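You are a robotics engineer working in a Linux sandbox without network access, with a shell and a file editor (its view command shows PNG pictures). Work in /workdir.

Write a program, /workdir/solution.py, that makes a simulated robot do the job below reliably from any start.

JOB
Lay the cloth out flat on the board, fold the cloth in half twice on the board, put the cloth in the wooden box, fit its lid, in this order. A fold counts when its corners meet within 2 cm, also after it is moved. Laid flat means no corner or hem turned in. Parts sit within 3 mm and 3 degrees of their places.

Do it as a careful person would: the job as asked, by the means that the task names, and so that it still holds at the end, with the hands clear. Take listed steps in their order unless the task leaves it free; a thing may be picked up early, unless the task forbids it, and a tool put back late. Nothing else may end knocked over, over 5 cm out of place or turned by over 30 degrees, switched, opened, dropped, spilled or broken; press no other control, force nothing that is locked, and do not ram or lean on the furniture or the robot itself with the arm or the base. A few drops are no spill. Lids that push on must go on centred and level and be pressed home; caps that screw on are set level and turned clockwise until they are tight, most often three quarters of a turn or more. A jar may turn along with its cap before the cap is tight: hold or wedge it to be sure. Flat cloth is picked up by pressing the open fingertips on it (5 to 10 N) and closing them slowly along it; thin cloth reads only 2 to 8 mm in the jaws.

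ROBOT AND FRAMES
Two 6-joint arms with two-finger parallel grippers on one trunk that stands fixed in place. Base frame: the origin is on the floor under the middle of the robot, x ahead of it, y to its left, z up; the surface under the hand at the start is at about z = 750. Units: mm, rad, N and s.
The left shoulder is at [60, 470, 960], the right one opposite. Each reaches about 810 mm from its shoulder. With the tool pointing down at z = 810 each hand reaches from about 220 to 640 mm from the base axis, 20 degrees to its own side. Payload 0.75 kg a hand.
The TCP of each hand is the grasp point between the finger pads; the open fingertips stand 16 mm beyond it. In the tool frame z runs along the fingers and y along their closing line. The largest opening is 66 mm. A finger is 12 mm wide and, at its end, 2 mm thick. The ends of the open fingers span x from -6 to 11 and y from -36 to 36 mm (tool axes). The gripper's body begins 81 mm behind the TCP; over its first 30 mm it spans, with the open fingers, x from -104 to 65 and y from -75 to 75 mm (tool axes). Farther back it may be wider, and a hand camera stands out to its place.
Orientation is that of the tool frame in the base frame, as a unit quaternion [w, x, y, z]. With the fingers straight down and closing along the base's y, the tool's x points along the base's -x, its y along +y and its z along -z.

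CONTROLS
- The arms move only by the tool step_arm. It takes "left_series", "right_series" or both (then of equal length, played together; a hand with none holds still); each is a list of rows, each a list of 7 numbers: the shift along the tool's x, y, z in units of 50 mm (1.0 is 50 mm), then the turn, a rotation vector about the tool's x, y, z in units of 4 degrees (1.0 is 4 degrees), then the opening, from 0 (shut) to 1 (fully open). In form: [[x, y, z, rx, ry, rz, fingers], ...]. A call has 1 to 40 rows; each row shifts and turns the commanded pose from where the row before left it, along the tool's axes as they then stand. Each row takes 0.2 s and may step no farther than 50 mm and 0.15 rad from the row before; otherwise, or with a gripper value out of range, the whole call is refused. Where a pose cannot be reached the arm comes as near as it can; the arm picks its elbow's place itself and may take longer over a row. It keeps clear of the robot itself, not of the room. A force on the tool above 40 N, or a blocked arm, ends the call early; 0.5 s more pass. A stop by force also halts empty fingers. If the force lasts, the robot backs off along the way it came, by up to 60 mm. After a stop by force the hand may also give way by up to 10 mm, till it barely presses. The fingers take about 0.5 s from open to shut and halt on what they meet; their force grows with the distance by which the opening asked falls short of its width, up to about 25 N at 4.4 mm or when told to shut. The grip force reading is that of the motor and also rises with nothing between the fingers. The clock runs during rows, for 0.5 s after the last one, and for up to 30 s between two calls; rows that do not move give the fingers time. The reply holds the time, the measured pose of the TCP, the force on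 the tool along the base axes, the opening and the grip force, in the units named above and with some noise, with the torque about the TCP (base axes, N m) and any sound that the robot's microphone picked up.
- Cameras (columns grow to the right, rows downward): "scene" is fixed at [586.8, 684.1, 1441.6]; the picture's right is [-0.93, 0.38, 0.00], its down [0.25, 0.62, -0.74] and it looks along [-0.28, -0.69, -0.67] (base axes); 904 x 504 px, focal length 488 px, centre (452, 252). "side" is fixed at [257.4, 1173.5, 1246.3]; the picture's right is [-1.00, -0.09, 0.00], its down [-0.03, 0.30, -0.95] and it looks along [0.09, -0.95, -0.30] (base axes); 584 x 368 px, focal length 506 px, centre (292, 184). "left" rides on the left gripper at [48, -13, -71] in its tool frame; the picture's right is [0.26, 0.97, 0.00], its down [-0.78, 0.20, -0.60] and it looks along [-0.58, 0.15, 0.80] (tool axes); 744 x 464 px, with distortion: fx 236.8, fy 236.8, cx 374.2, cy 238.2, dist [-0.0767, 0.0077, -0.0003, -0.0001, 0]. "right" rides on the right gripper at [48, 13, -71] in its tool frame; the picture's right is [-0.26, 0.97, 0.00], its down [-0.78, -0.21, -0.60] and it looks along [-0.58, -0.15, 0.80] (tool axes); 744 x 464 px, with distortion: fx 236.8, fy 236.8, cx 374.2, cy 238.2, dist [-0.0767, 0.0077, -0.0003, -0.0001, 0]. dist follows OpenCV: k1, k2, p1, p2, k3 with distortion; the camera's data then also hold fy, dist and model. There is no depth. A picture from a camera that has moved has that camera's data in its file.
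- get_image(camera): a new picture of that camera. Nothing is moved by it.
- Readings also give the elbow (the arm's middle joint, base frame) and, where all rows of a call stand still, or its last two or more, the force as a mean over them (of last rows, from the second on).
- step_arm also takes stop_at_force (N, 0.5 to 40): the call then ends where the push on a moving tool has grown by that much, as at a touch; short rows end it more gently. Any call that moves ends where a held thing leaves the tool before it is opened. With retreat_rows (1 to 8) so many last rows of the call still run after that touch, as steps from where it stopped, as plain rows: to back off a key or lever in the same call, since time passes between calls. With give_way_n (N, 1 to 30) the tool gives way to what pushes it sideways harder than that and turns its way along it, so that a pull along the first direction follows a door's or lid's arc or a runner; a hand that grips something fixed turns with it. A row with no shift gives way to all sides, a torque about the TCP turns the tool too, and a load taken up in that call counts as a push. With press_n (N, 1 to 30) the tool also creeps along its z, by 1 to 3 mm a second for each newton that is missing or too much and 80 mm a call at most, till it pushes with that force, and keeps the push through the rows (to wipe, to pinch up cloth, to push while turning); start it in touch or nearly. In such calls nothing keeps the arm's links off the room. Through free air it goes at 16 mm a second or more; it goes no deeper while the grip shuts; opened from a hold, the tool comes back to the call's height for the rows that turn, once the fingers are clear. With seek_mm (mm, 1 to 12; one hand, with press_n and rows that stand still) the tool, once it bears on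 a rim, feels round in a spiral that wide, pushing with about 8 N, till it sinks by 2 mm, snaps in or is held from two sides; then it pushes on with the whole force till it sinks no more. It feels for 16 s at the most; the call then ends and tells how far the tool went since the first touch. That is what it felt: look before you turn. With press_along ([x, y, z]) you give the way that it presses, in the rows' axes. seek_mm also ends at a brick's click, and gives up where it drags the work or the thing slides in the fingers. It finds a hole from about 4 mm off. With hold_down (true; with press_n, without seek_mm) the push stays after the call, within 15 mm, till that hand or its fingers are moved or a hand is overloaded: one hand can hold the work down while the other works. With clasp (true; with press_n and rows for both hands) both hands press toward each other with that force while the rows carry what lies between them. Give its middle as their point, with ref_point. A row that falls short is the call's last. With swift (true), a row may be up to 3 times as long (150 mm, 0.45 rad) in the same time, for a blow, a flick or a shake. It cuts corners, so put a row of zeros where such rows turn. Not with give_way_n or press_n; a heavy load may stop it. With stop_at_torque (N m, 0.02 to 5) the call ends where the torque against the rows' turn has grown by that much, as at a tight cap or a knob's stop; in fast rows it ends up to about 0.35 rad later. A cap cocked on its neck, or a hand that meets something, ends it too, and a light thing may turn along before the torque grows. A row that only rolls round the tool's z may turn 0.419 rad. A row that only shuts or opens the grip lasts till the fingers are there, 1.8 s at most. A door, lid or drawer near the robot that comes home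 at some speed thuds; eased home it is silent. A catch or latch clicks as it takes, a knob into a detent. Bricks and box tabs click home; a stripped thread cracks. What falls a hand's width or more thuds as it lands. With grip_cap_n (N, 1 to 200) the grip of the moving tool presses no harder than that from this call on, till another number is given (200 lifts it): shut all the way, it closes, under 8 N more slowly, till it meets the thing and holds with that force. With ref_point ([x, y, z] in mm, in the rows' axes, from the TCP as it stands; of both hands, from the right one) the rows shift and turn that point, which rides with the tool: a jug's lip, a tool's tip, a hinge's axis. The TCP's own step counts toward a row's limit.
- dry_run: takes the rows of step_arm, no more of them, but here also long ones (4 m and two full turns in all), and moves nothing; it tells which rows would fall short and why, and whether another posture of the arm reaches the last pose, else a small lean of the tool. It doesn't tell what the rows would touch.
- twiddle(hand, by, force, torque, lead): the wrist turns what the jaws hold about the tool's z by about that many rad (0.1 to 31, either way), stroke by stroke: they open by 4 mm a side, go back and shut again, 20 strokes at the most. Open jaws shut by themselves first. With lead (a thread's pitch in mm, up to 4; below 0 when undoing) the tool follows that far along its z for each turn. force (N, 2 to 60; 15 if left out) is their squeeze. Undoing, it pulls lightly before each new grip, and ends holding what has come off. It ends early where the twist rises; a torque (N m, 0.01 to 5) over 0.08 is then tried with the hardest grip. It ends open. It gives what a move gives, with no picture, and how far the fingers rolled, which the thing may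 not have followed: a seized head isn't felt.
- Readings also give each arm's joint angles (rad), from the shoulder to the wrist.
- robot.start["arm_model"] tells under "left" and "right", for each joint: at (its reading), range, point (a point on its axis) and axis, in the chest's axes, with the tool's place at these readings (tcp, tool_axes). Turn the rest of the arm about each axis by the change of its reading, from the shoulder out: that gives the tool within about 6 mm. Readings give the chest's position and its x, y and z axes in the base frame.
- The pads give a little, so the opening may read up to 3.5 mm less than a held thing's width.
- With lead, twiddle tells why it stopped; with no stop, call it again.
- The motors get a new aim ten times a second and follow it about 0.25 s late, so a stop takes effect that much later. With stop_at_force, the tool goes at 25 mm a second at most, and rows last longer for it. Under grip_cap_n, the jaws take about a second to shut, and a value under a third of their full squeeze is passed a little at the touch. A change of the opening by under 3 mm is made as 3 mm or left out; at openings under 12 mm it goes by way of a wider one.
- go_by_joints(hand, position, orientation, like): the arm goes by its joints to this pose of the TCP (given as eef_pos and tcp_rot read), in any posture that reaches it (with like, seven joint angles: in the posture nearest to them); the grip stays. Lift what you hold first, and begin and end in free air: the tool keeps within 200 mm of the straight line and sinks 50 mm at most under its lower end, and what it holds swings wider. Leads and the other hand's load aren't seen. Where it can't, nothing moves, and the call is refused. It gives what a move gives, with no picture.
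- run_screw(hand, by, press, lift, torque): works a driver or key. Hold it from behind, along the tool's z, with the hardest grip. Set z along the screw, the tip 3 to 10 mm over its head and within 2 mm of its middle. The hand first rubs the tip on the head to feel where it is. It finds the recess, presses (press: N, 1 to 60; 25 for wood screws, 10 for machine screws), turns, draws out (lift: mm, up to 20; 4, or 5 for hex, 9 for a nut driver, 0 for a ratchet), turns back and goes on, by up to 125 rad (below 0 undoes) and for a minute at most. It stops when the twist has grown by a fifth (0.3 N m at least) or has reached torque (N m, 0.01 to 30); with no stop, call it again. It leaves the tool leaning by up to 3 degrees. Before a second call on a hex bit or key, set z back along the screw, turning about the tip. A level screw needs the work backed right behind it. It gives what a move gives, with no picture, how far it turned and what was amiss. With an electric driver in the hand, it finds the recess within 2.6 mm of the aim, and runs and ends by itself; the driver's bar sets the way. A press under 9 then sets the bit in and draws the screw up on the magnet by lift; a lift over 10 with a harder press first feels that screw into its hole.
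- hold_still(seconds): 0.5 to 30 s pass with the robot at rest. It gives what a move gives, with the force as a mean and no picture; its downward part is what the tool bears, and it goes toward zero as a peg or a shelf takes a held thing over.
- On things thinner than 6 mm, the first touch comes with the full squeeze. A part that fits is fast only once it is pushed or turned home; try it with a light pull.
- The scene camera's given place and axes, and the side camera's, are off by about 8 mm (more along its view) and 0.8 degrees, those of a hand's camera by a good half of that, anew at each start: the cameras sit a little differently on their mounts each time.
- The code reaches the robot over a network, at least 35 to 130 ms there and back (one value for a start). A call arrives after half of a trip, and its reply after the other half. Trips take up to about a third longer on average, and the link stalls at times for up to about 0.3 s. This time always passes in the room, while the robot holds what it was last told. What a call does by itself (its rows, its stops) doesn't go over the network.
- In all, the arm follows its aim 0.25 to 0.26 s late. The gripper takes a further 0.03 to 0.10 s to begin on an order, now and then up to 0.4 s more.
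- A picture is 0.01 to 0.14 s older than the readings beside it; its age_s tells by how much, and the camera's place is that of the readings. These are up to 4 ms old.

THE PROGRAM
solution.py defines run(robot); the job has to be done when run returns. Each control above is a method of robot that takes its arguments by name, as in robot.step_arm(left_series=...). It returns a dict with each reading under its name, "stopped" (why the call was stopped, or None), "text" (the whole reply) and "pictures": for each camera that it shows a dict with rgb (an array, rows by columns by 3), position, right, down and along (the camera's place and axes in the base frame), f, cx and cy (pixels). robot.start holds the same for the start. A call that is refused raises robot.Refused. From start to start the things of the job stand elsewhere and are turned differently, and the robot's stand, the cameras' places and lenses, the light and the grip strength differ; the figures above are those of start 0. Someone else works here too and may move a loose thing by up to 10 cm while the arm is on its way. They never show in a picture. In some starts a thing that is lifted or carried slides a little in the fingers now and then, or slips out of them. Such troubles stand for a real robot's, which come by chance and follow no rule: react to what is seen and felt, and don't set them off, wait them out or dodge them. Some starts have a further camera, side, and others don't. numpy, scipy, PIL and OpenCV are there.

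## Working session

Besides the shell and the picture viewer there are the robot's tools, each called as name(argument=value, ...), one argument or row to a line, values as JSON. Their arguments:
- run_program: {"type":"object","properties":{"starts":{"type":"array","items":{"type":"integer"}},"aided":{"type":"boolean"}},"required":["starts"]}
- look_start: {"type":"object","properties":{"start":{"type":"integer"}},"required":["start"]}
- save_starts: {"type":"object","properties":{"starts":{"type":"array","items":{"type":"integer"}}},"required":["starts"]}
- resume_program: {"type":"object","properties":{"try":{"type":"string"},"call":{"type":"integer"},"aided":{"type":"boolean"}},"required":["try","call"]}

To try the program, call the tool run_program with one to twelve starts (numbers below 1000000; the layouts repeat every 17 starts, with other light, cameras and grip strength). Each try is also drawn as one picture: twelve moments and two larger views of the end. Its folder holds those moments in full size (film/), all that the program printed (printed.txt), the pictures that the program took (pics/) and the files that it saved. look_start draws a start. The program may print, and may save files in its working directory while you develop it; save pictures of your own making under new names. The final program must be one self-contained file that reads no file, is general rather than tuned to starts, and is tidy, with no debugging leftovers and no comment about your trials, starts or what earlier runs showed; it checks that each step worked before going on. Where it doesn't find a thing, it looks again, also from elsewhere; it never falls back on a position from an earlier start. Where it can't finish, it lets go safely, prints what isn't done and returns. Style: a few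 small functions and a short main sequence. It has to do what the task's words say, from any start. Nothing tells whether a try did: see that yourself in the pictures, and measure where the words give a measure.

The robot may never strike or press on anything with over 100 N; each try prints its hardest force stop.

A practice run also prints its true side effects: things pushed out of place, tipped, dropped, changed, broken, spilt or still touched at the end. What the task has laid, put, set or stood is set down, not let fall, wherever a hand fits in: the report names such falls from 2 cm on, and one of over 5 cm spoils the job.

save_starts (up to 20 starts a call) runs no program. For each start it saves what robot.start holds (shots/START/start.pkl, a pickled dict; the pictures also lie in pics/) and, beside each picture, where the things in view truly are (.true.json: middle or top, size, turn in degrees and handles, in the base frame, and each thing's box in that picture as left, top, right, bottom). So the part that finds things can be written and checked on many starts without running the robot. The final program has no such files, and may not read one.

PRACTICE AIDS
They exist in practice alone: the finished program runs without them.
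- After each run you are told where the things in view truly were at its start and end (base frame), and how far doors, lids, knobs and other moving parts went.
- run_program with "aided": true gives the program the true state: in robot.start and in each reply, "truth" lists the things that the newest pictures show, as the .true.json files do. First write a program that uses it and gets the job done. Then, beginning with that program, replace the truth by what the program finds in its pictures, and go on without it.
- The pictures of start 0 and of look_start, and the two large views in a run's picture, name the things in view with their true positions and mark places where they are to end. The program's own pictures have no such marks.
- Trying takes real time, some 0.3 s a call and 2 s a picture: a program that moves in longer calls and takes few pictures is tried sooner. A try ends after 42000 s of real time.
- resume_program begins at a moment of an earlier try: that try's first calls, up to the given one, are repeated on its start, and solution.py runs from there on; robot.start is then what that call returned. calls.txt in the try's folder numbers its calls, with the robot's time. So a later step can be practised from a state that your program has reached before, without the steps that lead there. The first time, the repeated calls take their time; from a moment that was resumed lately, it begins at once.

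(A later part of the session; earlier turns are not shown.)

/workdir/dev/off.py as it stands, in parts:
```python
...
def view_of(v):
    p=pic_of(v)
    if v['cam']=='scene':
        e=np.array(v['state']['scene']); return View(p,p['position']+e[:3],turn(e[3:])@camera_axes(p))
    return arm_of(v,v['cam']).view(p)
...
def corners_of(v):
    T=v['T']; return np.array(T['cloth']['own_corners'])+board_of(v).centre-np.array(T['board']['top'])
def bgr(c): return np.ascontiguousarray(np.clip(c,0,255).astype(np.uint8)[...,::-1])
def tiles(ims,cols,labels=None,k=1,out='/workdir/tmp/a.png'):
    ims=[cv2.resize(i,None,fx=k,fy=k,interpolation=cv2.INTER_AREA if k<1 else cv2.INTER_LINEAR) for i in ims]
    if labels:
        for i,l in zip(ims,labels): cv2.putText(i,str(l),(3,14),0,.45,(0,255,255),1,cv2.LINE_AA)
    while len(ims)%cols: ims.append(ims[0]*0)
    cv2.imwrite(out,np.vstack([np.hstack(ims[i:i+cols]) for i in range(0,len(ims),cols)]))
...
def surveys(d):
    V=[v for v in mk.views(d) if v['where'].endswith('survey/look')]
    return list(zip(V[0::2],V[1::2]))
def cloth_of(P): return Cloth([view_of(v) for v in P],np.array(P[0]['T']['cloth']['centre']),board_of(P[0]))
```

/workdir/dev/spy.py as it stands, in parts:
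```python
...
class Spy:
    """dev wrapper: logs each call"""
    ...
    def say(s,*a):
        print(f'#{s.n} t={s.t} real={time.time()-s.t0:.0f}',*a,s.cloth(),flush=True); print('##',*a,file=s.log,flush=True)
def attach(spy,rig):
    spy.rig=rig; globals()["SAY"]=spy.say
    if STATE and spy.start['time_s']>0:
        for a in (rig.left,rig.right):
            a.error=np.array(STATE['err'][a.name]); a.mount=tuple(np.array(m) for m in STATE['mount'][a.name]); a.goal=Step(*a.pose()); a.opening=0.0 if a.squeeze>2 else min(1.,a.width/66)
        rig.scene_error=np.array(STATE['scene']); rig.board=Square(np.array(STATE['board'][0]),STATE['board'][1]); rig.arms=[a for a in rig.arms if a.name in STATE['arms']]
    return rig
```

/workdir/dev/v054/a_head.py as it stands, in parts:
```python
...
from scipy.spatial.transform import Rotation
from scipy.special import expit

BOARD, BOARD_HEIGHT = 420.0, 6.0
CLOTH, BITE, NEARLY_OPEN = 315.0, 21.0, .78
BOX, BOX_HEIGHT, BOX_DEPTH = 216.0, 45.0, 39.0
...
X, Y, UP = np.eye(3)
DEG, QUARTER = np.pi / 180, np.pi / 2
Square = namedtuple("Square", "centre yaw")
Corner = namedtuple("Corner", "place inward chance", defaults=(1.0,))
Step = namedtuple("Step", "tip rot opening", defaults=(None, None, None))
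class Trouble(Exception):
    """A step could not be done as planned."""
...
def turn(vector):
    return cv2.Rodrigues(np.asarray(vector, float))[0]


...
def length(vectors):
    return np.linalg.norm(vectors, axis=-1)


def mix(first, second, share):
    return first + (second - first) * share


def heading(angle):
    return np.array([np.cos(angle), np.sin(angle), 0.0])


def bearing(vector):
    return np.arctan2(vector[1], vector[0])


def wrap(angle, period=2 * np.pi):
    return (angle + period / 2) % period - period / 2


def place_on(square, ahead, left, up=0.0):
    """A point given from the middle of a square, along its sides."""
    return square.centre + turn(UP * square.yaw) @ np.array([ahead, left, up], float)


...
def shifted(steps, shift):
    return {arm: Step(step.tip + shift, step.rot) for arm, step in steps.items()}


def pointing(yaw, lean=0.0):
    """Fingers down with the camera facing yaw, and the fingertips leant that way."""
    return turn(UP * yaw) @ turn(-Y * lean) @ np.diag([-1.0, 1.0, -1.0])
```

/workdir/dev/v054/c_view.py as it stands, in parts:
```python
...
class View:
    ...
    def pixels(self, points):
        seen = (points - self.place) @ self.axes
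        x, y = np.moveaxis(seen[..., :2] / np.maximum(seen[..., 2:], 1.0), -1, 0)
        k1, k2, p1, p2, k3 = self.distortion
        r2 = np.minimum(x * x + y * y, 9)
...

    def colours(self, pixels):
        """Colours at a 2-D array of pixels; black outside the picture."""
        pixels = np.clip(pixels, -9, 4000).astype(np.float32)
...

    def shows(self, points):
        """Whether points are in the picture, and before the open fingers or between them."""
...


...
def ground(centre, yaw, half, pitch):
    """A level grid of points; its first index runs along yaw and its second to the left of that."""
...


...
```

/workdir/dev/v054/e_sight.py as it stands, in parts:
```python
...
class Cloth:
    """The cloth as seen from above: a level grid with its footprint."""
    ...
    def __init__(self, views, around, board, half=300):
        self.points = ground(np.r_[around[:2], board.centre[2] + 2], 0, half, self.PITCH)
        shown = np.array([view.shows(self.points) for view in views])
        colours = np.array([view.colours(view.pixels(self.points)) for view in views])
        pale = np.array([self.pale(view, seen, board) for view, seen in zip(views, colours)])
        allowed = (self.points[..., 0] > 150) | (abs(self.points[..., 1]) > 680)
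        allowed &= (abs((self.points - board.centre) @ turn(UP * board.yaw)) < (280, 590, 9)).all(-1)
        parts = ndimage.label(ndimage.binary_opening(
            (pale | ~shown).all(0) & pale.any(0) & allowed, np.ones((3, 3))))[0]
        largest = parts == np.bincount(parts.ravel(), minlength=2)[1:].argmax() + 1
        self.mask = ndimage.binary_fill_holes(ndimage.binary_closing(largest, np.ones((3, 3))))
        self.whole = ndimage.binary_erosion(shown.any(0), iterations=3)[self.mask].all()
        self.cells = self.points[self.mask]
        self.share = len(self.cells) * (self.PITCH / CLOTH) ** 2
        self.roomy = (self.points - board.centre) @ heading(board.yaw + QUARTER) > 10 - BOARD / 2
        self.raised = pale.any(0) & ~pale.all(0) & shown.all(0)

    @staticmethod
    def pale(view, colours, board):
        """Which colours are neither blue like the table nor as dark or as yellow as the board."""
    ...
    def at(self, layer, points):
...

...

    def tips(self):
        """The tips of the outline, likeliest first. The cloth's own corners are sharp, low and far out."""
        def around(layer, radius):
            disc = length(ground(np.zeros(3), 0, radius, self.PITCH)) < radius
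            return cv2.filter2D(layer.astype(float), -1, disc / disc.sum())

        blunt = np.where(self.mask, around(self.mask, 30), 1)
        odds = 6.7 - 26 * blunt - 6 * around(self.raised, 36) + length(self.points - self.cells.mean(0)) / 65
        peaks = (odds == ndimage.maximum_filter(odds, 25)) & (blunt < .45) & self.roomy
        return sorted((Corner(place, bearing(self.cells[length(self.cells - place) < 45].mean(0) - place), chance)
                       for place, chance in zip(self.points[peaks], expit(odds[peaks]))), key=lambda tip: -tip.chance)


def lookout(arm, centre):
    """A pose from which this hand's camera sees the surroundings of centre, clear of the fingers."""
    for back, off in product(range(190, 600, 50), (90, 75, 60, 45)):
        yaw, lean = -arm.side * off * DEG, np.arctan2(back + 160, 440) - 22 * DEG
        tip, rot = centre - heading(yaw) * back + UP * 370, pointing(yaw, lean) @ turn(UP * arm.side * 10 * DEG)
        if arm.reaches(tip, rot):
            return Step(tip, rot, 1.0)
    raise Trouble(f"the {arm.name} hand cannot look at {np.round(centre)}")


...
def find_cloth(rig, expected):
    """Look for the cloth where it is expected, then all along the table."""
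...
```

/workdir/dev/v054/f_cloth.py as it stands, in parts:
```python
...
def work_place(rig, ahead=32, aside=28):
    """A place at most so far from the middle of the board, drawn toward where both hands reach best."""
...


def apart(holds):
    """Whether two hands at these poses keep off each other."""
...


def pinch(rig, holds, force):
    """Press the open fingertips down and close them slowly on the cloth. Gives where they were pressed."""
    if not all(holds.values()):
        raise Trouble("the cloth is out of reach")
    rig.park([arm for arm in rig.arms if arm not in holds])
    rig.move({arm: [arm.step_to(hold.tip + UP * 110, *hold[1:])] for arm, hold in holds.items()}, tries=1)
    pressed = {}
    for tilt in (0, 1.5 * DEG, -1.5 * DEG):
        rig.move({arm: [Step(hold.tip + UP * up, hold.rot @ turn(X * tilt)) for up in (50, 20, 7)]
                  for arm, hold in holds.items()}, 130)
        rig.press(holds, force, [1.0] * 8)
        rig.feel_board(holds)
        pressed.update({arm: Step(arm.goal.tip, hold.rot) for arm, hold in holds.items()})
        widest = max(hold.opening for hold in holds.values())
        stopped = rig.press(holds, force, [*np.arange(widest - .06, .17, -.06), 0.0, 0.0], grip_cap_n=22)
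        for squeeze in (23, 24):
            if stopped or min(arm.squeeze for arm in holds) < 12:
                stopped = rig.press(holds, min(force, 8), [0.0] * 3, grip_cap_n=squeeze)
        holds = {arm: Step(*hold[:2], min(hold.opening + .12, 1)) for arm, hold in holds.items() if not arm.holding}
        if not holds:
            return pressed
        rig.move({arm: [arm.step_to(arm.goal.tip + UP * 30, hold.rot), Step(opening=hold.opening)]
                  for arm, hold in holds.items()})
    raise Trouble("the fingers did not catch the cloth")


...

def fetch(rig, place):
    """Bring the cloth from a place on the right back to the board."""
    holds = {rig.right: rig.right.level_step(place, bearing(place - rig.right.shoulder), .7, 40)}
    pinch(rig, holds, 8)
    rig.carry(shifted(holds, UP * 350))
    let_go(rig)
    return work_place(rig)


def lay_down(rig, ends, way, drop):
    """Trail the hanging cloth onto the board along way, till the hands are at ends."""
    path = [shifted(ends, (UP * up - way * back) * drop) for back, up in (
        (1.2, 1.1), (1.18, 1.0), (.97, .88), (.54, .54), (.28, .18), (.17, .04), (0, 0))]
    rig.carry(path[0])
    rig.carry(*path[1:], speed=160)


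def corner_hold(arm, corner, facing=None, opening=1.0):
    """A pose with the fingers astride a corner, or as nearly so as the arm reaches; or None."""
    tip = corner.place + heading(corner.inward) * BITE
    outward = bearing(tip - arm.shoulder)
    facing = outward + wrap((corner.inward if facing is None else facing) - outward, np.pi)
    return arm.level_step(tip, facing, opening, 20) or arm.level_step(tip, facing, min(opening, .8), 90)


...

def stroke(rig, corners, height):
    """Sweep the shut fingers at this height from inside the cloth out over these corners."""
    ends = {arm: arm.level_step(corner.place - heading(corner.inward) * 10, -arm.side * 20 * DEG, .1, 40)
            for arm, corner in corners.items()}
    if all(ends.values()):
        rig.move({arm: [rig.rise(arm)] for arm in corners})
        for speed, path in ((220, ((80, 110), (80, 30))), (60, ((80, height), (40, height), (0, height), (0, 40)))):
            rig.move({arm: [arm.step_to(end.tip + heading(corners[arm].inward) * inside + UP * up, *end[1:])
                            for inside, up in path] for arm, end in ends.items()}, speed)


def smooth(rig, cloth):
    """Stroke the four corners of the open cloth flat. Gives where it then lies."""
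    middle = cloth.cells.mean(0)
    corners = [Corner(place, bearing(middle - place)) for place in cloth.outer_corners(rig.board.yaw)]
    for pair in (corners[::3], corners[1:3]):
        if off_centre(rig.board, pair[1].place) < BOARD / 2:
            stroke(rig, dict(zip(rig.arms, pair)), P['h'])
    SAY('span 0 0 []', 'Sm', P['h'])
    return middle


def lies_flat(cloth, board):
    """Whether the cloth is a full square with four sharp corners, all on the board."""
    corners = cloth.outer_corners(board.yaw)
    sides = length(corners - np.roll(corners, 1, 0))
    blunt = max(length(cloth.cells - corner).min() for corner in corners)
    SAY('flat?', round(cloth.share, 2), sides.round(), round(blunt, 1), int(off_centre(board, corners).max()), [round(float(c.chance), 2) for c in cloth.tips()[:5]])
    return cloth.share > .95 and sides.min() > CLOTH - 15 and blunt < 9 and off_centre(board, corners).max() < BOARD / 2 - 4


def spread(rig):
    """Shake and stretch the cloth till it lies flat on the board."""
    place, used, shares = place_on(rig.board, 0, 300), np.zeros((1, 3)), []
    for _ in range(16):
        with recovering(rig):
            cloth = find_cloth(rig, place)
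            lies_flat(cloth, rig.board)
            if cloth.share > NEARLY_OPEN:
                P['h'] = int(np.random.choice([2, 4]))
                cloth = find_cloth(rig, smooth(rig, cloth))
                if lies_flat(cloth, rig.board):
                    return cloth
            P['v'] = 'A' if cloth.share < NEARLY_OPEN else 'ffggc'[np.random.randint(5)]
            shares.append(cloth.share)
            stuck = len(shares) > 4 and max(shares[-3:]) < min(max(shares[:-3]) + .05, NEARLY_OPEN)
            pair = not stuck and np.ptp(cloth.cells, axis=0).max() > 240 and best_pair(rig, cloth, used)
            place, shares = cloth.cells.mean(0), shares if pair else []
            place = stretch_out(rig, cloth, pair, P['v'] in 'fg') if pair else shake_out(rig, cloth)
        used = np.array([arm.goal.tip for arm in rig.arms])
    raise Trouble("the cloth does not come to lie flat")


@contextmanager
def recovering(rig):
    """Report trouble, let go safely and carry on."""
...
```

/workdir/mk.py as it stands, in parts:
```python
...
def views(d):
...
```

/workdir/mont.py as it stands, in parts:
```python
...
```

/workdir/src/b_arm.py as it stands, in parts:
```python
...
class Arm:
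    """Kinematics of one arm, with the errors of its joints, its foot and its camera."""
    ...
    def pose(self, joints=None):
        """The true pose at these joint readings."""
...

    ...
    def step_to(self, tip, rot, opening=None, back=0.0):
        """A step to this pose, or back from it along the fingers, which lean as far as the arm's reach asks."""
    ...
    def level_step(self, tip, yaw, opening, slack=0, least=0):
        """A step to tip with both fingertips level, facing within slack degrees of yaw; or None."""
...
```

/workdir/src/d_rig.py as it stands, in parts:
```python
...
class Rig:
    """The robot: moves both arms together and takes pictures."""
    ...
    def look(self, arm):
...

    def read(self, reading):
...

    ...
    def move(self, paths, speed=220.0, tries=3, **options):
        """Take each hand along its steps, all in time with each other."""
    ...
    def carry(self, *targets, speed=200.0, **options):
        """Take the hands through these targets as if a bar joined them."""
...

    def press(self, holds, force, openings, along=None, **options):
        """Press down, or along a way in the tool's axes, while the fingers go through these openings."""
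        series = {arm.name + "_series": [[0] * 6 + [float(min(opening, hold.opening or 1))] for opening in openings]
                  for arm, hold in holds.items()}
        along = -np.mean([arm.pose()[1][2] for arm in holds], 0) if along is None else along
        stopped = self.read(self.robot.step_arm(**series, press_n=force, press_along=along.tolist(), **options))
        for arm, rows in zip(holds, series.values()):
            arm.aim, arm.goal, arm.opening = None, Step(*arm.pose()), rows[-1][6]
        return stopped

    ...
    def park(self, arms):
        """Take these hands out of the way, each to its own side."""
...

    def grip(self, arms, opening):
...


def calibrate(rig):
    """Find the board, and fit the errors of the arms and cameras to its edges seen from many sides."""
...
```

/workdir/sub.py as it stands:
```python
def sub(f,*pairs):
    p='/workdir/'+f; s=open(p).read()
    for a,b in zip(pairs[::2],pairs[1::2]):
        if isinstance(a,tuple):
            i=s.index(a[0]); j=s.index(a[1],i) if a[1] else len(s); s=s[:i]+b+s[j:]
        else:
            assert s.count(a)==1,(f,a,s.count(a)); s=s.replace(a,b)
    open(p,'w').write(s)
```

```bash
cd /workdir && cat > tmp/c1.py <<'E'
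exec(open('/workdir/dev/off.py').read())
def corners(self,views):
    shown=np.array([v.shows(self.points) for v in views]); col=np.array([v.colours(v.pixels(self.points)) for v in views])
    red=(np.log(col[...,0]/col[...,1])*shown).sum(0)/np.maximum(shown.sum(0),1)
    line=np.arange(-15,72,self.PITCH); wedge=np.float32(np.minimum.outer(line,line)>0)
    wave=np.exp(2*np.cos((line[11:]-24)/33.4*2*np.pi)); checks=np.float32(np.add.outer(wave,wave))
    found=[]
    for yaw in np.arange(0,90,5)*DEG:
        points=ground(self.cells.mean(0),yaw,290,self.PITCH); layers=[points,np.float32(self.at(self.mask,points)),np.float32(self.at(red,points))]
        for k in range(4):
            p,m,r=(np.rot90(l,-k) for l in layers)
            a=cv2.matchTemplate(m,wedge,cv2.TM_SQDIFF)/wedge.size; b=cv2.matchTemplate(r[11:,11:],checks,cv2.TM_CCOEFF_NORMED); s=b-3*a
            for i,j in np.argwhere((s==ndimage.maximum_filter(s,15))&(s>.05)): found.append((s[i,j],(p[i+7,j+7]+p[i+8,j+8])/2,yaw+(k+.5)*QUARTER,a[i,j],b[i,j]))
    out=[]
    for f in sorted(found,key=lambda f:-f[0]):
        if all(length(f[1]-o[1])>60 for o in out): out.append(f)
    return out
R=[]
for d in sorted(glob.glob('runs/054_*'),key=lambda d:int(d.split('start')[1])):
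    for P in surveys(d[5:])[:6]:
        C=cloth_of(P); T=corners_of(P[0])
        for f in corners(C,[view_of(v) for v in P]):
            D=np.sort(length((T-f[1])[:,:2])); V=view_of(P[int(f[1][1]<0)])
            R.append((f[0],f[3],f[4],D[0],D[1],bgr(V.colours(V.pixels(ground(f[1]+heading(f[2])*50,f[2]-QUARTER/2,60,1))))))
R.sort(key=lambda r:-r[0]); pickle.dump(R,open('tmp/c1.pkl','wb'))
A=np.array([r[:5] for r in R])
for lo in np.arange(.9,0,-.1):
    m=(A[:,0]>lo)&(A[:,0]<=lo+.1); print(round(lo,1),m.sum(),'d0',np.sort(A[m,3]).astype(int)[::max(1,m.sum()//14)],'2nd<55:',(A[m,4]<55).sum())
S=R[::max(1,len(R)//64)][:80]; tiles([r[5] for r in S],16,[f'{r[0]:.2f} {r[3]:.0f} {min(r[4],99):.0f}' for r in S])
E
time python3 tmp/c1.py
```

```text
0.9 0 d0 [] 2nd<55: 0
0.8 5 d0 [1 3 3 3 4] 2nd<55: 0
0.7 23 d0 [ 1  2  2  3  3  3  4  4  5  5  6  6  6  8 10 10 10 10 11 12 15 20 25] 2nd<55: 2
0.6 19 d0 [ 3  3  3  4  4  4  5  6  7  9  9 10 10 12 27 28 30 32 36] 2nd<55: 1
0.5 13 d0 [  1   3   4   6   6   7  13  18  18  22  28  33 129] 2nd<55: 6
0.4 114 d0 [  1  21  42  52  60  66  71  78  86  97 106 111 130 136 148] 2nd<55: 2
0.3 140 d0 [  1  17  39  50  61  69  72  76  81  92 102 113 126 140] 2nd<55: 6
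0.2 77 d0 [  3  28  36  45  56  62  63  71  76  83  95 103 112 124 134 170] 2nd<55: 1
0.1 85 d0 [  3  13  28  37  50  56  67  74  81  88  98 109 124 141 198] 2nd<55: 4
real	0m31.532s
user	0m31.204s
sys	0m0.457s
```

View /workdir/tmp/a.png

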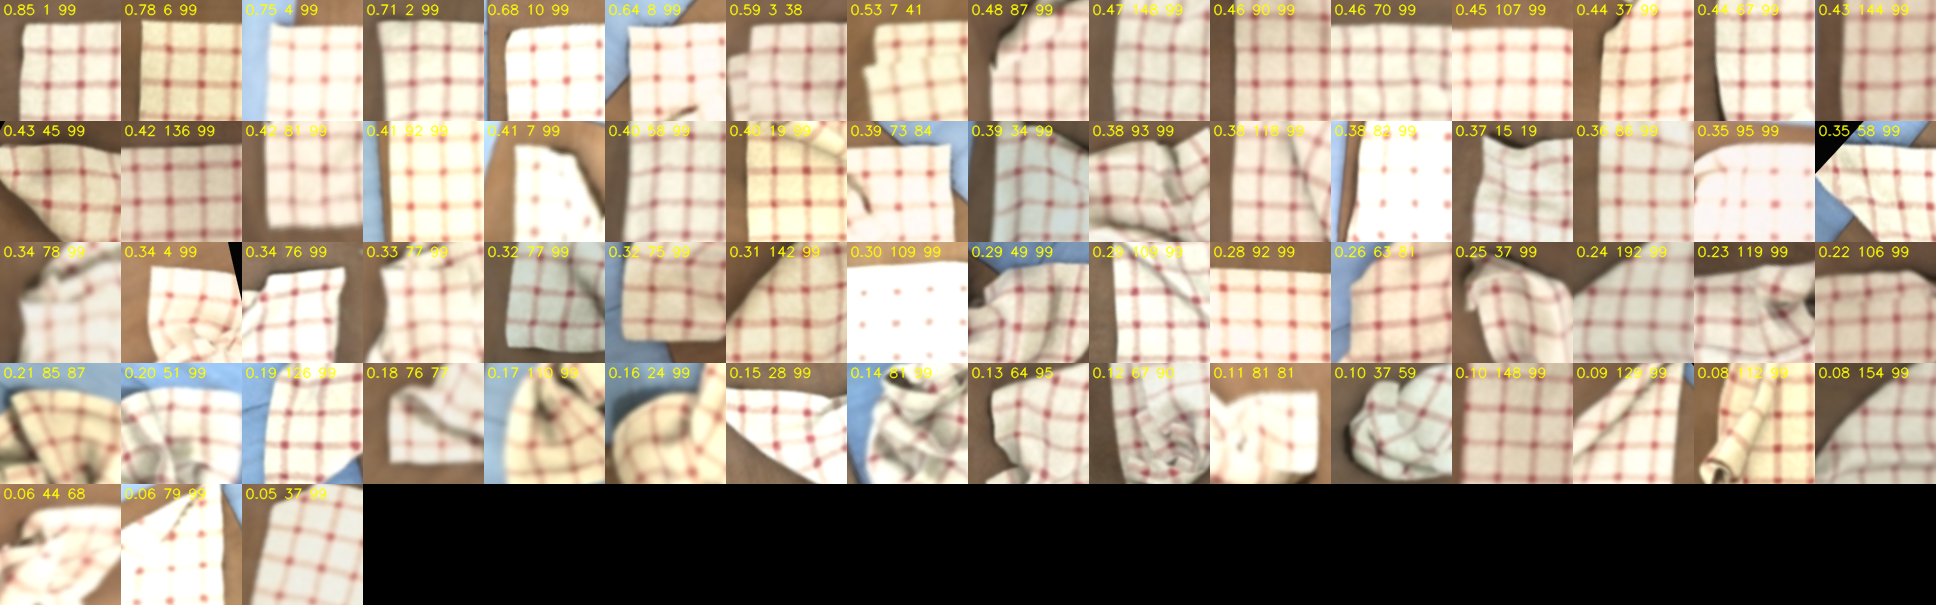

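```bash
cd /workdir && python3 - <<'E'
from sub import sub
sub('src/a_head.py','Corner = namedtuple("Corner", "place inward chance", defaults=(1.0,))','Corner = namedtuple("Corner", "place inward misfit", defaults=(0.0,))',
 'CLOTH, BITE, NEARLY_OPEN = 315.0, 21.0, .78','CLOTH = 315.0','from scipy.special import expit\n','')
sub('src/e_sight.py',"        self.roomy = (self.points - board.centre) @ heading(board.yaw + QUARTER) > 10 - BOARD / 2\n        self.raised = pale.any(0) & ~pale.all(0) & shown.all(0)\n","")
s=open('src/e_sight.py').read()
a=s.index('    def tips(self):'); b=s.index('def lookout')
s=s[:a]+'''    def square_corners(self):
        """The places where the outline is most like a right angle, the best first."""
        line = np.arange(-21, 70, self.PITCH)
        wedge, found = np.float32(np.minimum.outer(line, line) > 0), []
        for yaw in np.arange(0, 360, 4) * DEG:
            points = ground(self.cells.mean(0), yaw, 300, self.PITCH)
            misfit = cv2.matchTemplate(np.float32(self.at(self.mask, points)), wedge, cv2.TM_SQDIFF) / wedge.size
            found += [Corner(points[i + 10:i + 12, j + 10:j + 12].mean((0, 1)), yaw + QUARTER / 2, misfit[i, j])
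                      for i, j in np.argwhere((misfit == ndimage.minimum_filter(misfit, 31)) & (misfit < .14))]
        found.sort(key=lambda corner: corner.misfit)
        return [corner for k, corner in enumerate(found)
                if all(length(corner.place - better.place) > 50 for better in found[:k])]


'''+s[b:]
open('src/e_sight.py','w').write(s)
sub('src/d_rig.py','''    def press(self, holds, force, openings, along=None, **options):
        """Press down, or along a way in the tool's axes, while the fingers go through these openings."""
        series = {arm.name + "_series": [[0] * 6 + [float(min(opening, hold.opening or 1))] for opening in openings]
                  for arm, hold in holds.items()}
        along = -np.mean([arm.pose()[1][2] for arm in holds], 0) if along is None else along
''','''    def press(self, holds, force, openings, slide=0.0, **options):
        """Press down while the fingers go through these openings; open hands slide apart by so much a row."""
        series = {arm.name + "_series": [
            [0, slide / 50 * arm.side * np.sign(hold.rot[1, 1] * opening), 0, 0, 0, 0, min(opening, hold.opening or 1)]
            for opening in openings] for arm, hold in holds.items()}
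        along = -np.mean([arm.pose()[1][2] for arm in holds], 0)
''')
s=open('src/f_cloth.py').read()
a=s.index('def fetch('); b=s.index('def lay_down('); c=s.index('def corner_hold('); d=s.index('def stroke('); e=s.index('def smooth('); f=s.index('def lies_flat('); g=s.index('def spread('); h=s.index('@contextmanager')
s=s[:a]+s[b:c]+'''def corner_hold(arm, corner, way, along=31, across=16):
    """A pose with both fingers on a corner, closing along the hem that runs most nearly this way; or None."""
    other, hem = sorted((heading(corner.inward + sign * QUARTER / 2) for sign in (1, -1)), key=way.dot)
    tip = corner.place + hem * along + other * across
    outward = bearing(tip - arm.shoulder) / 2
    return arm.level_step(tip, outward + wrap(bearing(other) - outward, np.pi), .68, 20)


def turned(hold, tip, angle):
    """The pose of a hold, moved to tip and turned by this angle, or as far as suits the wrist."""
    return Step(tip, pointing(np.clip(wrap(bearing(hold.rot[:, 1]) - QUARTER) + wrap(angle), -1.6, 1.6)))


def trail(rig, arm, hold, corner):
    """Pinch the cloth, hang it from this hand and trail its lowest corner onto the board. Gives that corner."""
    other, way = rig.arms[arm is rig.left], Y * arm.side
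    middle = np.array([390.0, rig.board.centre[1] / 4 - 10, rig.board.centre[2]])
    pinch(rig, {arm: hold}, 5)
    SAY('pinched', arm.name, arm.width, np.sort(length(rig.robot.corners() - arm.goal.tip))[:2].round())
    rig.grip([other], 1.0)
    rig.park([other])
    for twist in (0, .8, -.8):
        end = {arm: turned(hold, middle + way * 210 + UP * 120, bearing(-way) - corner.inward + twist)}
        start = shifted(end, UP * 325 - way * 380)
        rig.carry({arm: Step(mix(arm.goal.tip, start[arm].tip, np.array([.2, .2, .7])), arm.goal.rot)}, start)
        rig.carry(end, speed=130)
        rig.move({other: [lookout(other, middle - way * 100), Step()]})
        found = [tip for tip in Cloth([rig.look(other)], middle - way * 80, rig.board, 200).square_corners()
                 if heading(tip.inward) @ way > .6]
        SAY('trailed', [(t.place[:2].round(), round(t.inward / DEG), round(float(t.misfit), 3), np.sort(length(rig.robot.corners() - t.place))[:2].round()) for t in found])
        if found and found[0].misfit < .06:
            return found[0]
        rig.park([other])
    raise Trouble("no corner of the cloth came free")


def draw_taut(rig, holds):
    """Draw the hands apart high over the board till the cloth holds them back. Gives its length between them."""
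    for span in range(260, 380, 16):
        rig.carry({arm: Step(work_place(rig) + Y * arm.side * span / 2 + UP * 330, hold.rot)
                   for arm, hold in holds.items()})
        reached = length(rig.left.pose()[0] - rig.right.pose()[0])
        if reached < span - 11:
            break
    return reached - 13


def first_hold(rig, cloth):
    """A hand and a hold well inside a tip of the crumpled cloth, or else on its part nearest to the board."""
    near = cloth.cells[length(cloth.cells - work_place(rig)).argsort()[len(cloth.cells) // 10]]
    for corner in [*cloth.square_corners(), Corner(near - Y * 70, QUARTER)]:
        for arm in sorted(rig.arms, key=lambda arm: -arm.side * corner.place[1]):
            hold = corner_hold(arm, corner, X, 55, 45)
            if hold and (not corner.misfit or hold.tip[1] > rig.board.centre[1] - BOARD / 2 + 20):
                return arm, hold, corner
    raise Trouble("the cloth is out of reach")


def open_up(rig, cloth):
    """Lay the crumpled cloth down in one slanting fold, which leaves both ends of a hem uncovered.

    Hung from any point, its lowest point is a corner; hung from that, the lowest is the opposite one.
    The fold runs from the first of these to a point on the hem beside the second.
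    """
    arm, hold, tip = first_hold(rig, cloth)
    other = rig.arms[arm is rig.left]
    corners = {other: trail(rig, arm, hold, tip)}
    holds = {other: corner_hold(other, corners[other], -X, 31, 20) or corner_hold(other, corners[other], X, 31, 20)}
    corners[arm] = trail(rig, other, holds[other], corners[other])
    holds[arm] = corner_hold(arm, corners[arm], X, 31, 100)
    pinch(rig, {arm: holds[arm]}, 5)
    SAY('pinched hem', arm.name, arm.width)

    def ends(span):
        middle = work_place(rig) * (Y + UP) + [285, -40 * arm.side, 14]
        return {hand: turned(hold, middle + Y * hand.side * span / 2, -hand.side * QUARTER - corners[hand].inward)
                for hand, hold in holds.items()}

    span = draw_taut(rig, ends(0))
    SAY('span', round(span))
    lay_down(rig, ends(span), -X, 250)
    rig.grip(holds, 1.0)


def hem_holds(rig, cloth):
    """Holds on both ends of one hem that lies uncovered, and the length that it lacks; or None."""
    def rating(pair):
        return sum(corner.misfit + .03 * np.cos(corner.inward) for corner in pair)

    corners = [corner for corner in cloth.square_corners() if corner.misfit < .08]
    for left, right in sorted(permutations(corners, 2), key=rating):
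        hem = left.place - right.place
        way, angles = hem / length(hem), wrap(np.array([right.inward, left.inward + np.pi]) - bearing(hem))
        if 265 < length(hem) < 335 and way[1] > -.1 and angles.prod() < 0 and abs(abs(angles) - .8).max() < .45:
            holds = {rig.left: corner_hold(rig.left, left, -way), rig.right: corner_hold(rig.right, right, way)}
            if all(holds.values()) and apart(holds):
                return holds, CLOTH - length(hem)
    return None


def lay_flat(rig, cloth, holds, lack):
    """Hang the cloth by both ends of a hem, trail it onto the board and draw the pinched ridges out."""
    hem = holds[rig.left].tip - holds[rig.right].tip
    way, across, _ = turn(UP * rig.board.yaw).T
    way = way * np.sign(np.cross(hem, cloth.cells.mean(0) - holds[rig.right].tip)[2])
    pinch(rig, holds, 5)
    span = length(rig.left.goal.tip - rig.right.goal.tip) + lack - 6
    SAY('pinched pair', [(a.width, np.sort(length(rig.robot.corners() - a.goal.tip))[:2].round()) for a in holds], round(lack), round(span), int(way[0] > 0))
    ends = {arm: turned(hold, work_place(rig) - X * 6 + way * 138 + across * arm.side * span / 2 + UP * 8,
                        bearing(across) - bearing(hem)) for arm, hold in holds.items()}
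    rig.carry(shifted(holds, UP * 200 + (cloth.cells.mean(0) - holds[rig.right].tip - hem / 2) / 2))
    lay_down(rig, ends, way, 285)
    rig.press(ends, 3, [0.0] * 6 + [*np.linspace(.2, .6, 7)], slide=4.0)


'''+s[d:e]+s[f:g]+'''def spread(rig):
    """Open the cloth up and lay it down till it lies flat on the board."""
    place = place_on(rig.board, 0, 300)
    for _ in range(P['rounds']):
        with recovering(rig):
            cloth, place = find_cloth(rig, place), work_place(rig)
            if lies_flat(cloth, rig.board):
                return cloth
            hem = hem_holds(rig, cloth)
            if hem:
                lay_flat(rig, cloth, *hem)
            else:
                open_up(rig, cloth)
    raise Trouble("the cloth does not come to lie flat")


'''+s[h:]
s=s.replace("[round(float(c.chance), 2) for c in cloth.tips()[:5]]","[round(float(c.misfit), 3) for c in cloth.square_corners()[:5]]")
s=s.replace("rig.park([arm for arm in rig.arms if arm not in holds])\n    rig.move({arm: [arm.step_to(hold.tip + UP * 110","rig.park([arm for arm in rig.arms if arm not in holds and not arm.holding])\n    rig.move({arm: [arm.step_to(hold.tip + UP * 110")
open('src/f_cloth.py','w').write(s)
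E
cat > dev/e26.py <<'E'
P={'rounds':3}
def run(robot):
    spy=Spy(robot); rig=attach(spy,Rig(spy))
    try:
        if not rig.board: calibrate(rig)
        try: spread(rig)
        except Trouble: lies_flat(find_cloth(rig,work_place(rig)),rig.board)
    except Exception: import traceback; spy.say(traceback.format_exc()[-700:])
    print(' '*3000)
E
./mk.py dev/e26.py
```

```text
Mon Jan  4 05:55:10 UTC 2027
```

run_program(
  starts=[0,2,6,12],
  aided=true,
)

```text
start 0: the program ran to its end; ended at 126 s after 66 calls; force stops 0; side effects: none; picture: runs/062_start0/film.png
truly, at the start (base frame, mm): cloth middle [456.0, 279.0, 765.0], its own corners [[426.0, 346.0, 745.0], [372.0, 281.0, 751.0], [552.0, 269.0, 745.0], [464.0, 349.0, 746.0]], 23% lying open; board top [398.0, -69.0, 750.0], turned -91.0 degrees; cloth box top [301.0, -417.0, 750.0], turned -91.0 degrees; wooden lid middle [562.0, -417.0, 766.0], turned -73.0 degrees; wooden box middle [301.0, -417.0, 767.0], turned -91.0 degrees
truly, at the end (base frame, mm): cloth middle [457.0, 290.0, 760.0], its own corners [[419.0, 349.0, 745.0], [366.0, 285.0, 749.0], [569.0, 257.0, 745.0], [482.0, 366.0, 750.0]], 26% lying open; board top [398.0, -69.0, 750.0], turned -91.0 degrees; cloth box top [301.0, -417.0, 750.0], turned -91.0 degrees; wooden lid middle [562.0, -417.0, 766.0], turned -73.0 degrees

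start 2: the program ran to its end; ended at 128 s after 75 calls; force stops 0; side effects: none; picture: runs/062_start2/film.png
truly, at the start (base frame, mm): cloth middle [427.0, 351.0, 755.0], its own corners [[405.0, 417.0, 734.0], [342.0, 364.0, 741.0], [535.0, 308.0, 734.0], [442.0, 409.0, 734.0]], 22% lying open; board top [421.0, -32.0, 739.0], turned -91.0 degrees; cloth box top [324.0, -381.0, 739.0], turned -91.0 degrees; wooden lid middle [600.0, -383.0, 755.0], turned -117.0 degrees; wooden box middle [324.0, -381.0, 755.0], turned -91.0 degrees
truly, at the end (base frame, mm): cloth middle [426.0, 359.0, 746.0], its own corners [[395.0, 420.0, 734.0], [304.0, 380.0, 735.0], [536.0, 300.0, 734.0], [484.0, 417.0, 734.0]], 31% lying open; board top [421.0, -32.0, 739.0], turned -91.0 degrees; cloth box top [324.0, -381.0, 739.0], turned -91.0 degrees; wooden lid middle [600.0, -383.0, 755.0], turned -117.0 degrees

start 6: the program ran to its end; ended at 124 s after 75 calls; force stops 0; side effects: none; picture: runs/062_start6/film.png
truly, at the start (base frame, mm): cloth middle [356.0, 301.0, 768.0], its own corners [[333.0, 369.0, 747.0], [271.0, 315.0, 758.0], [458.0, 265.0, 748.0], [373.0, 369.0, 750.0]], 23% lying open; board top [438.0, -94.0, 752.0], turned -84.0 degrees; cloth box top [384.0, -452.0, 752.0], turned -84.0 degrees; wooden lid middle [663.0, -409.0, 768.0], turned -90.0 degrees; wooden box middle [384.0, -452.0, 769.0], turned -84.0 degrees
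truly, at the end (base frame, mm): cloth middle [360.0, 299.0, 764.0], its own corners [[337.0, 376.0, 747.0], [269.0, 314.0, 758.0], [470.0, 222.0, 747.0], [387.0, 390.0, 751.0]], 28% lying open; board top [438.0, -94.0, 752.0], turned -84.0 degrees; cloth box top [384.0, -452.0, 752.0], turned -84.0 degrees; wooden lid middle [663.0, -409.0, 768.0], turned -90.0 degrees

start 12: the program ran to its end; ended at 142 s after 82 calls; force stops 0; side effects: none; picture: runs/062_start12/film.png
truly, at the start (base frame, mm): cloth middle [323.0, 285.0, 763.0], its own corners [[262.0, 338.0, 743.0], [244.0, 256.0, 755.0], [429.0, 312.0, 743.0], [314.0, 359.0, 743.0]], 22% lying open; board top [395.0, -81.0, 748.0], turned -85.0 degrees; cloth box top [337.0, -438.0, 748.0], turned -85.0 degrees; wooden lid middle [592.0, -428.0, 764.0], turned 179.0 degrees; wooden box middle [337.0, -438.0, 765.0], turned -85.0 degrees
truly, at the end (base frame, mm): cloth middle [324.0, 286.0, 758.0], its own corners [[264.0, 339.0, 743.0], [236.0, 260.0, 760.0], [427.0, 296.0, 745.0], [328.0, 383.0, 744.0]], 26% lying open; board top [395.0, -81.0, 748.0], turned -85.0 degrees; cloth box top [337.0, -438.0, 748.0], turned -85.0 degrees; wooden lid middle [592.0, -428.0, 764.0], turned 179.0 degrees
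```

```bash
cd /workdir && ./pq 062 '^[a-z]|pinched' | head -20; ./lg 062_start0 20 34 | cut -c1-200 | grep -v cloth
```

```text
== 0
#26 pinched left 6.3 [34. 99.]
the left hand does not reach [390. -198. 1194.]
#41 pinched left 1.8 [35. 95.]
the left hand does not reach [390. -198. 1194.]
#56 pinched left 2.1 [36. 107.]
the left hand does not reach [390. -198. 1194.]
== 2
#26 pinched left 4.9 [51. 52.]
the left hand does not reach [390. -188. 1182.]
#44 pinched left 3.4 [42. 69.]
the left hand does not reach [390. -188. 1182.]
#62 pinched left 8.7 [46. 67.]
the left hand does not reach [390. -188. 1182.]
== 6
#26 pinched left 2.7 [28. 104.]
the left hand does not reach [390. -204. 1199.]
#44 pinched left 2.2 [40. 131.]
the left hand does not reach [390. -204. 1199.]
#62 pinched left 2.2 [45. 148.]
## flat? 0.21 [210. 80. 183. 126.] 19.3 439 [0.01, 0.072, 0.074, 0.083, 0.108]
22 spread/open_up/trail/pinch/park t=34.4 
 r [360. -528.8 1030.1] e=[-0. 1.2 0.1] F=[5.0, -1.5, 1.9] w=66.0 g=0.0 lean=0
23 spread/open_up/trail/pinch t=39.2 
 l [524.3 253.8 863. ] e=[-0.2 -1.7 2. ] F=[-6.5, 3.7, 0.8] w=46.2 g=0.1 lean=6
24 spread/open_up/trail/pinch t=41.9 
 l [522.2 255.4 756.9] e=[-2.3 -0.1 -1. ] F=[-3.4, 2.4, 1.6] w=43.2 g=0.0 lean=6
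25 spread/open_up/trail/pinch/press t=44.1 
 l [524. 254.7 745. ] e=[-0.5 -0.8 -12.9] F=[-4.3, 1.5, 10.7] w=43.5 g=0.9 lean=6
26 spread/open_up/trail/pinch/press t=48.3 
 l [525.2 255.8 745.3] e=[1.2 1.1 0.3] F=[-3.8, 1.6, 10.2] w=6.3 g=20.5 lean=6
## pinched left 6.3 [34. 99.]
27 spread/open_up/trail/grip t=49.1 
 r [359.6 -528.8 1029.8] e=[-0.4 1.2 -0.2] F=[5.3, -0.3, 2.8] w=66.0 g=0.0 lean=0
28 spread/open_up/trail/park t=50.1 
 r [359.5 -529.8 1029.8] e=[-0.5 0.2 -0.2] F=[-2.4, 1.0, -2.4] w=66.0 g=0.0 lean=0
## TROUBLE [6.3, 66.0]
29 go_by_joints spread/__exit__/recovering/let_go/grip/anchor t=51.0 
 l [525.8 256. 746.3] e=[0.6 0.3 1. ] F=[1.8, -0.8, 2.8] w=4.5 g=16.2 lean=6
30 spread/__exit__/recovering/let_go/grip t=52.9 
 l [527.7 256.6 748.4] e=[2.5 0.9 3.1] F=[-3.7, 1.3, 1.1] w=66.0 g=0.1 lean=7
 r [359.5 -529.8 1029.8] e=[-0.5 0.2 -0.2] F=[-3.2, 0.2, -2.4] w=66.0 g=0.1 lean=0
 l [418.2 145. 1118.4] e=[-0.6 0.4 -0.5] F=[0.9, -0.2, -3.9] w=66.0 g=0.0 lean=16
 r [418.5 -235. 1118.9] e=[-0.3 0.3 -0. ] F=[-6.9, -3.0, -5.1] w=66.0 g=0.1 lean=16
 l [501.6 415. 1120.7] e=[-1.8 1.2 -0.2] F=[6.0, -1.5, 1.7] w=66.0 g=0.0 lean=16
 r [359.3 -27.1 1119.3] e=[1. 0.2 -1.6] F=[-5.9, -8.4, -5.1] w=66.0 g=0.1 lean=23
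```

```bash
cd /workdir && cat > tmp/r1.py <<'E'
exec(open('/workdir/dev/off.py').read())
a=Arm.__new__(Arm); a.name='left'; a.side=1; a.shoulder=np.array([60.,470,960]); a.error=np.zeros(18)
def lim(x,z,f):
    for y in range(300,-400,-5):
        try:
            if not f(np.array([x,y,z],float)): return y+5
        except Trouble: return y+5
for z in (750,870,1000,1100,1190):
    print(z,[ (x,lim(x,z,lambda p:a.step_to(p,pointing(0)))) for x in (280,340,400,480,550,620)])
for yaw in (0,-45,-90,45): print('level',yaw,[(x,lim(x,750,lambda p:a.level_step(p,yaw*DEG,1))) for x in (260,280,340,400,480,520,550,580)])
import json
for n in range(17):
    f=glob.glob(f'runs/*_start{n}/views.pkl')
    if f:
        T=next(mk.views(sorted(f)[-1].split('/')[1]))['T']; print(n,T['board']['top'],T['board']['yaw']+90,end=' | ')
import pickle
print(); print([(np.round(j['range'],2)) for j in pickle.load(open('shots/17/start.pkl','rb'))['arm_model']['left']['joints']])
E
python3 tmp/r1.py
```

```text
750 [(280, -230), (340, -205), (400, -180), (480, -130), (550, -75), (620, -5)]
870 [(280, -285), (340, -265), (400, -240), (480, -195), (550, -145), (620, -85)]
1000 [(280, -290), (340, -270), (400, -245), (480, -200), (550, -150), (620, -85)]
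1100 [(280, -265), (340, -245), (400, -220), (480, -175), (550, -125), (620, -60)]
1190 [(280, -225), (340, -205), (400, -175), (480, -125), (550, -70), (620, 0)]
level 0 [(260, -95), (280, -105), (340, -90), (400, -70), (480, -35), (520, -15), (550, 5), (580, 30)]
level -45 [(260, -95), (280, -160), (340, -185), (400, -160), (480, -120), (520, -90), (550, -65), (580, -35)]
level -90 [(260, -220), (280, -210), (340, -180), (400, -145), (480, -75), (520, -25), (550, 20), (580, 75)]
level 45 [(260, -125), (280, -110), (340, -70), (400, -25), (480, 55), (520, 95), (550, 125), (580, 160)]
0 [398.0, -69.0, 750.0] -1.0 | 1 [434.0, -149.0, 744.0] -1.0 | 2 [421.0, -32.0, 739.0] -1.0 | 3 [454.0, -141.0, 750.0] -1.0 | 5 [431.0, -74.0, 745.0] 5.0 | 6 [438.0, -94.0, 752.0] 6.0 | 7 [369.0, -66.0, 756.0] 0.0 | 8 [380.0, -14.0, 736.0] 4.0 | 9 [394.0, -67.0, 754.0] 1.0 | 10 [402.0, -34.0, 741.0] 7.0 | 11 [431.0, -74.0, 754.0] -2.0 | 12 [395.0, -81.0, 748.0] 5.0 | 13 [402.0, -98.0, 744.0] 3.0 | 14 [450.0, -93.0, 754.0] -3.0 | 15 [374.0, -134.0, 738.0] -4.0 | 16 [384.0, -1.0, 741.0] 6.0 | Traceback (most recent call last):
  File "/workdir/tmp/r1.py", line 17, in <module>
    print(); print([(np.round(j['range'],2)) for j in pickle.load(open('shots/17/start.pkl','rb'))['arm_model']['left']['joints']])
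                                                      ~~~~~~~~~~~~~~~~~~~~~~~~~~~~~~~~~~~~~~~~~~~~~~~~~~~~~~~~~~~~~~~~~^^^^^^^^^^
KeyError: 'joints'
```

```bash
cd /workdir && python3 - <<'E'
from sub import sub
sub('src/f_cloth.py','middle = np.array([390.0, rig.board.centre[1] / 4 - 10, rig.board.centre[2]])','middle = np.array([375.0, rig.board.centre[1] / 2, rig.board.centre[2]])',
'start = shifted(end, UP * 325 - way * 380)','start = {arm: Step(middle * UP + [350, -165 * arm.side, 440], end[arm].rot)}')
E
./mk.py dev/e26.py
```

```text
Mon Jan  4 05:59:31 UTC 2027
```

run_program(
  starts=[0,2,6,12],
  aided=true,
)

```text
start 0: the program ran to its end; ended at 252 s after 102 calls; force stops 0; side effects: none; picture: runs/063_start0/film.png
truly, at the start (base frame, mm): cloth middle [456.0, 279.0, 765.0], its own corners [[426.0, 346.0, 745.0], [372.0, 281.0, 751.0], [552.0, 269.0, 745.0], [464.0, 349.0, 746.0]], 23% lying open; board top [398.0, -69.0, 750.0], turned -91.0 degrees; cloth box top [301.0, -417.0, 750.0], turned -91.0 degrees; wooden lid middle [562.0, -417.0, 766.0], turned -73.0 degrees; wooden box middle [301.0, -417.0, 767.0], turned -91.0 degrees
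truly, at the end (base frame, mm): cloth middle [408.0, -48.0, 752.0], its own corners [[259.0, -209.0, 758.0], [533.0, -171.0, 751.0], [564.0, 109.0, 751.0], [263.0, 95.0, 776.0]], 97% lying open; board top [398.0, -69.0, 750.0], turned -91.0 degrees; cloth box top [301.0, -417.0, 750.0], turned -91.0 degrees; wooden lid middle [562.0, -417.0, 766.0], turned -73.0 degrees; wooden box middle [301.0, -417.0, 767.0], turned -91.0 degrees

start 2: the program ran to its end; ended at 356 s after 124 calls; force stops 0; side effects: none; picture: runs/063_start2/film.png
truly, at the start (base frame, mm): cloth middle [427.0, 351.0, 755.0], its own corners [[405.0, 417.0, 734.0], [342.0, 364.0, 741.0], [535.0, 308.0, 734.0], [442.0, 409.0, 734.0]], 22% lying open; board top [421.0, -32.0, 739.0], turned -91.0 degrees; cloth box top [324.0, -381.0, 739.0], turned -91.0 degrees; wooden lid middle [600.0, -383.0, 755.0], turned -117.0 degrees; wooden box middle [324.0, -381.0, 755.0], turned -91.0 degrees
truly, at the end (base frame, mm): cloth middle [364.0, 30.0, 755.0], its own corners [[287.0, -46.0, 740.0], [406.0, 50.0, 740.0], [480.0, 12.0, 740.0], [340.0, 118.0, 745.0]], 28% lying open; board top [421.0, -32.0, 739.0], turned -91.0 degrees; cloth box top [324.0, -381.0, 739.0], turned -91.0 degrees; wooden lid middle [600.0, -383.0, 755.0], turned -117.0 degrees; wooden box middle [324.0, -381.0, 755.0], turned -91.0 degrees

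start 6: the program ran to its end; ended at 224 s after 93 calls; force stops 0; side effects: none; picture: runs/063_start6/film.png
truly, at the start (base frame, mm): cloth middle [356.0, 301.0, 768.0], its own corners [[333.0, 369.0, 747.0], [271.0, 315.0, 758.0], [458.0, 265.0, 748.0], [373.0, 369.0, 750.0]], 23% lying open; board top [438.0, -94.0, 752.0], turned -84.0 degrees; cloth box top [384.0, -452.0, 752.0], turned -84.0 degrees; wooden lid middle [663.0, -409.0, 768.0], turned -90.0 degrees; wooden box middle [384.0, -452.0, 769.0], turned -84.0 degrees
truly, at the end (base frame, mm): cloth middle [419.0, -72.0, 754.0], its own corners [[292.0, -256.0, 753.0], [593.0, -190.0, 753.0], [548.0, 112.0, 753.0], [248.0, 54.0, 758.0]], 96% lying open; board top [438.0, -94.0, 752.0], turned -84.0 degrees; cloth box top [384.0, -452.0, 752.0], turned -84.0 degrees; wooden lid middle [663.0, -409.0, 768.0], turned -90.0 degrees; wooden box middle [384.0, -452.0, 769.0], turned -84.0 degrees

start 12: the program ran to its end; ended at 349 s after 124 calls; force stops 0; side effects: none; picture: runs/063_start12/film.png
truly, at the start (base frame, mm): cloth middle [323.0, 285.0, 763.0], its own corners [[262.0, 338.0, 743.0], [244.0, 256.0, 755.0], [429.0, 312.0, 743.0], [314.0, 359.0, 743.0]], 22% lying open; board top [395.0, -81.0, 748.0], turned -85.0 degrees; cloth box top [337.0, -438.0, 748.0], turned -85.0 degrees; wooden lid middle [592.0, -428.0, 764.0], turned 179.0 degrees; wooden box middle [337.0, -438.0, 765.0], turned -85.0 degrees
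truly, at the end (base frame, mm): cloth middle [421.0, -65.0, 768.0], its own corners [[406.0, -159.0, 749.0], [409.0, -21.0, 756.0], [321.0, 16.0, 755.0], [491.0, -27.0, 749.0]], 17% lying open; board top [395.0, -81.0, 748.0], turned -85.0 degrees; cloth box top [337.0, -438.0, 748.0], turned -85.0 degrees; wooden lid middle [592.0, -428.0, 764.0], turned 179.0 degrees; wooden box middle [337.0, -438.0, 765.0], turned -85.0 degrees
```

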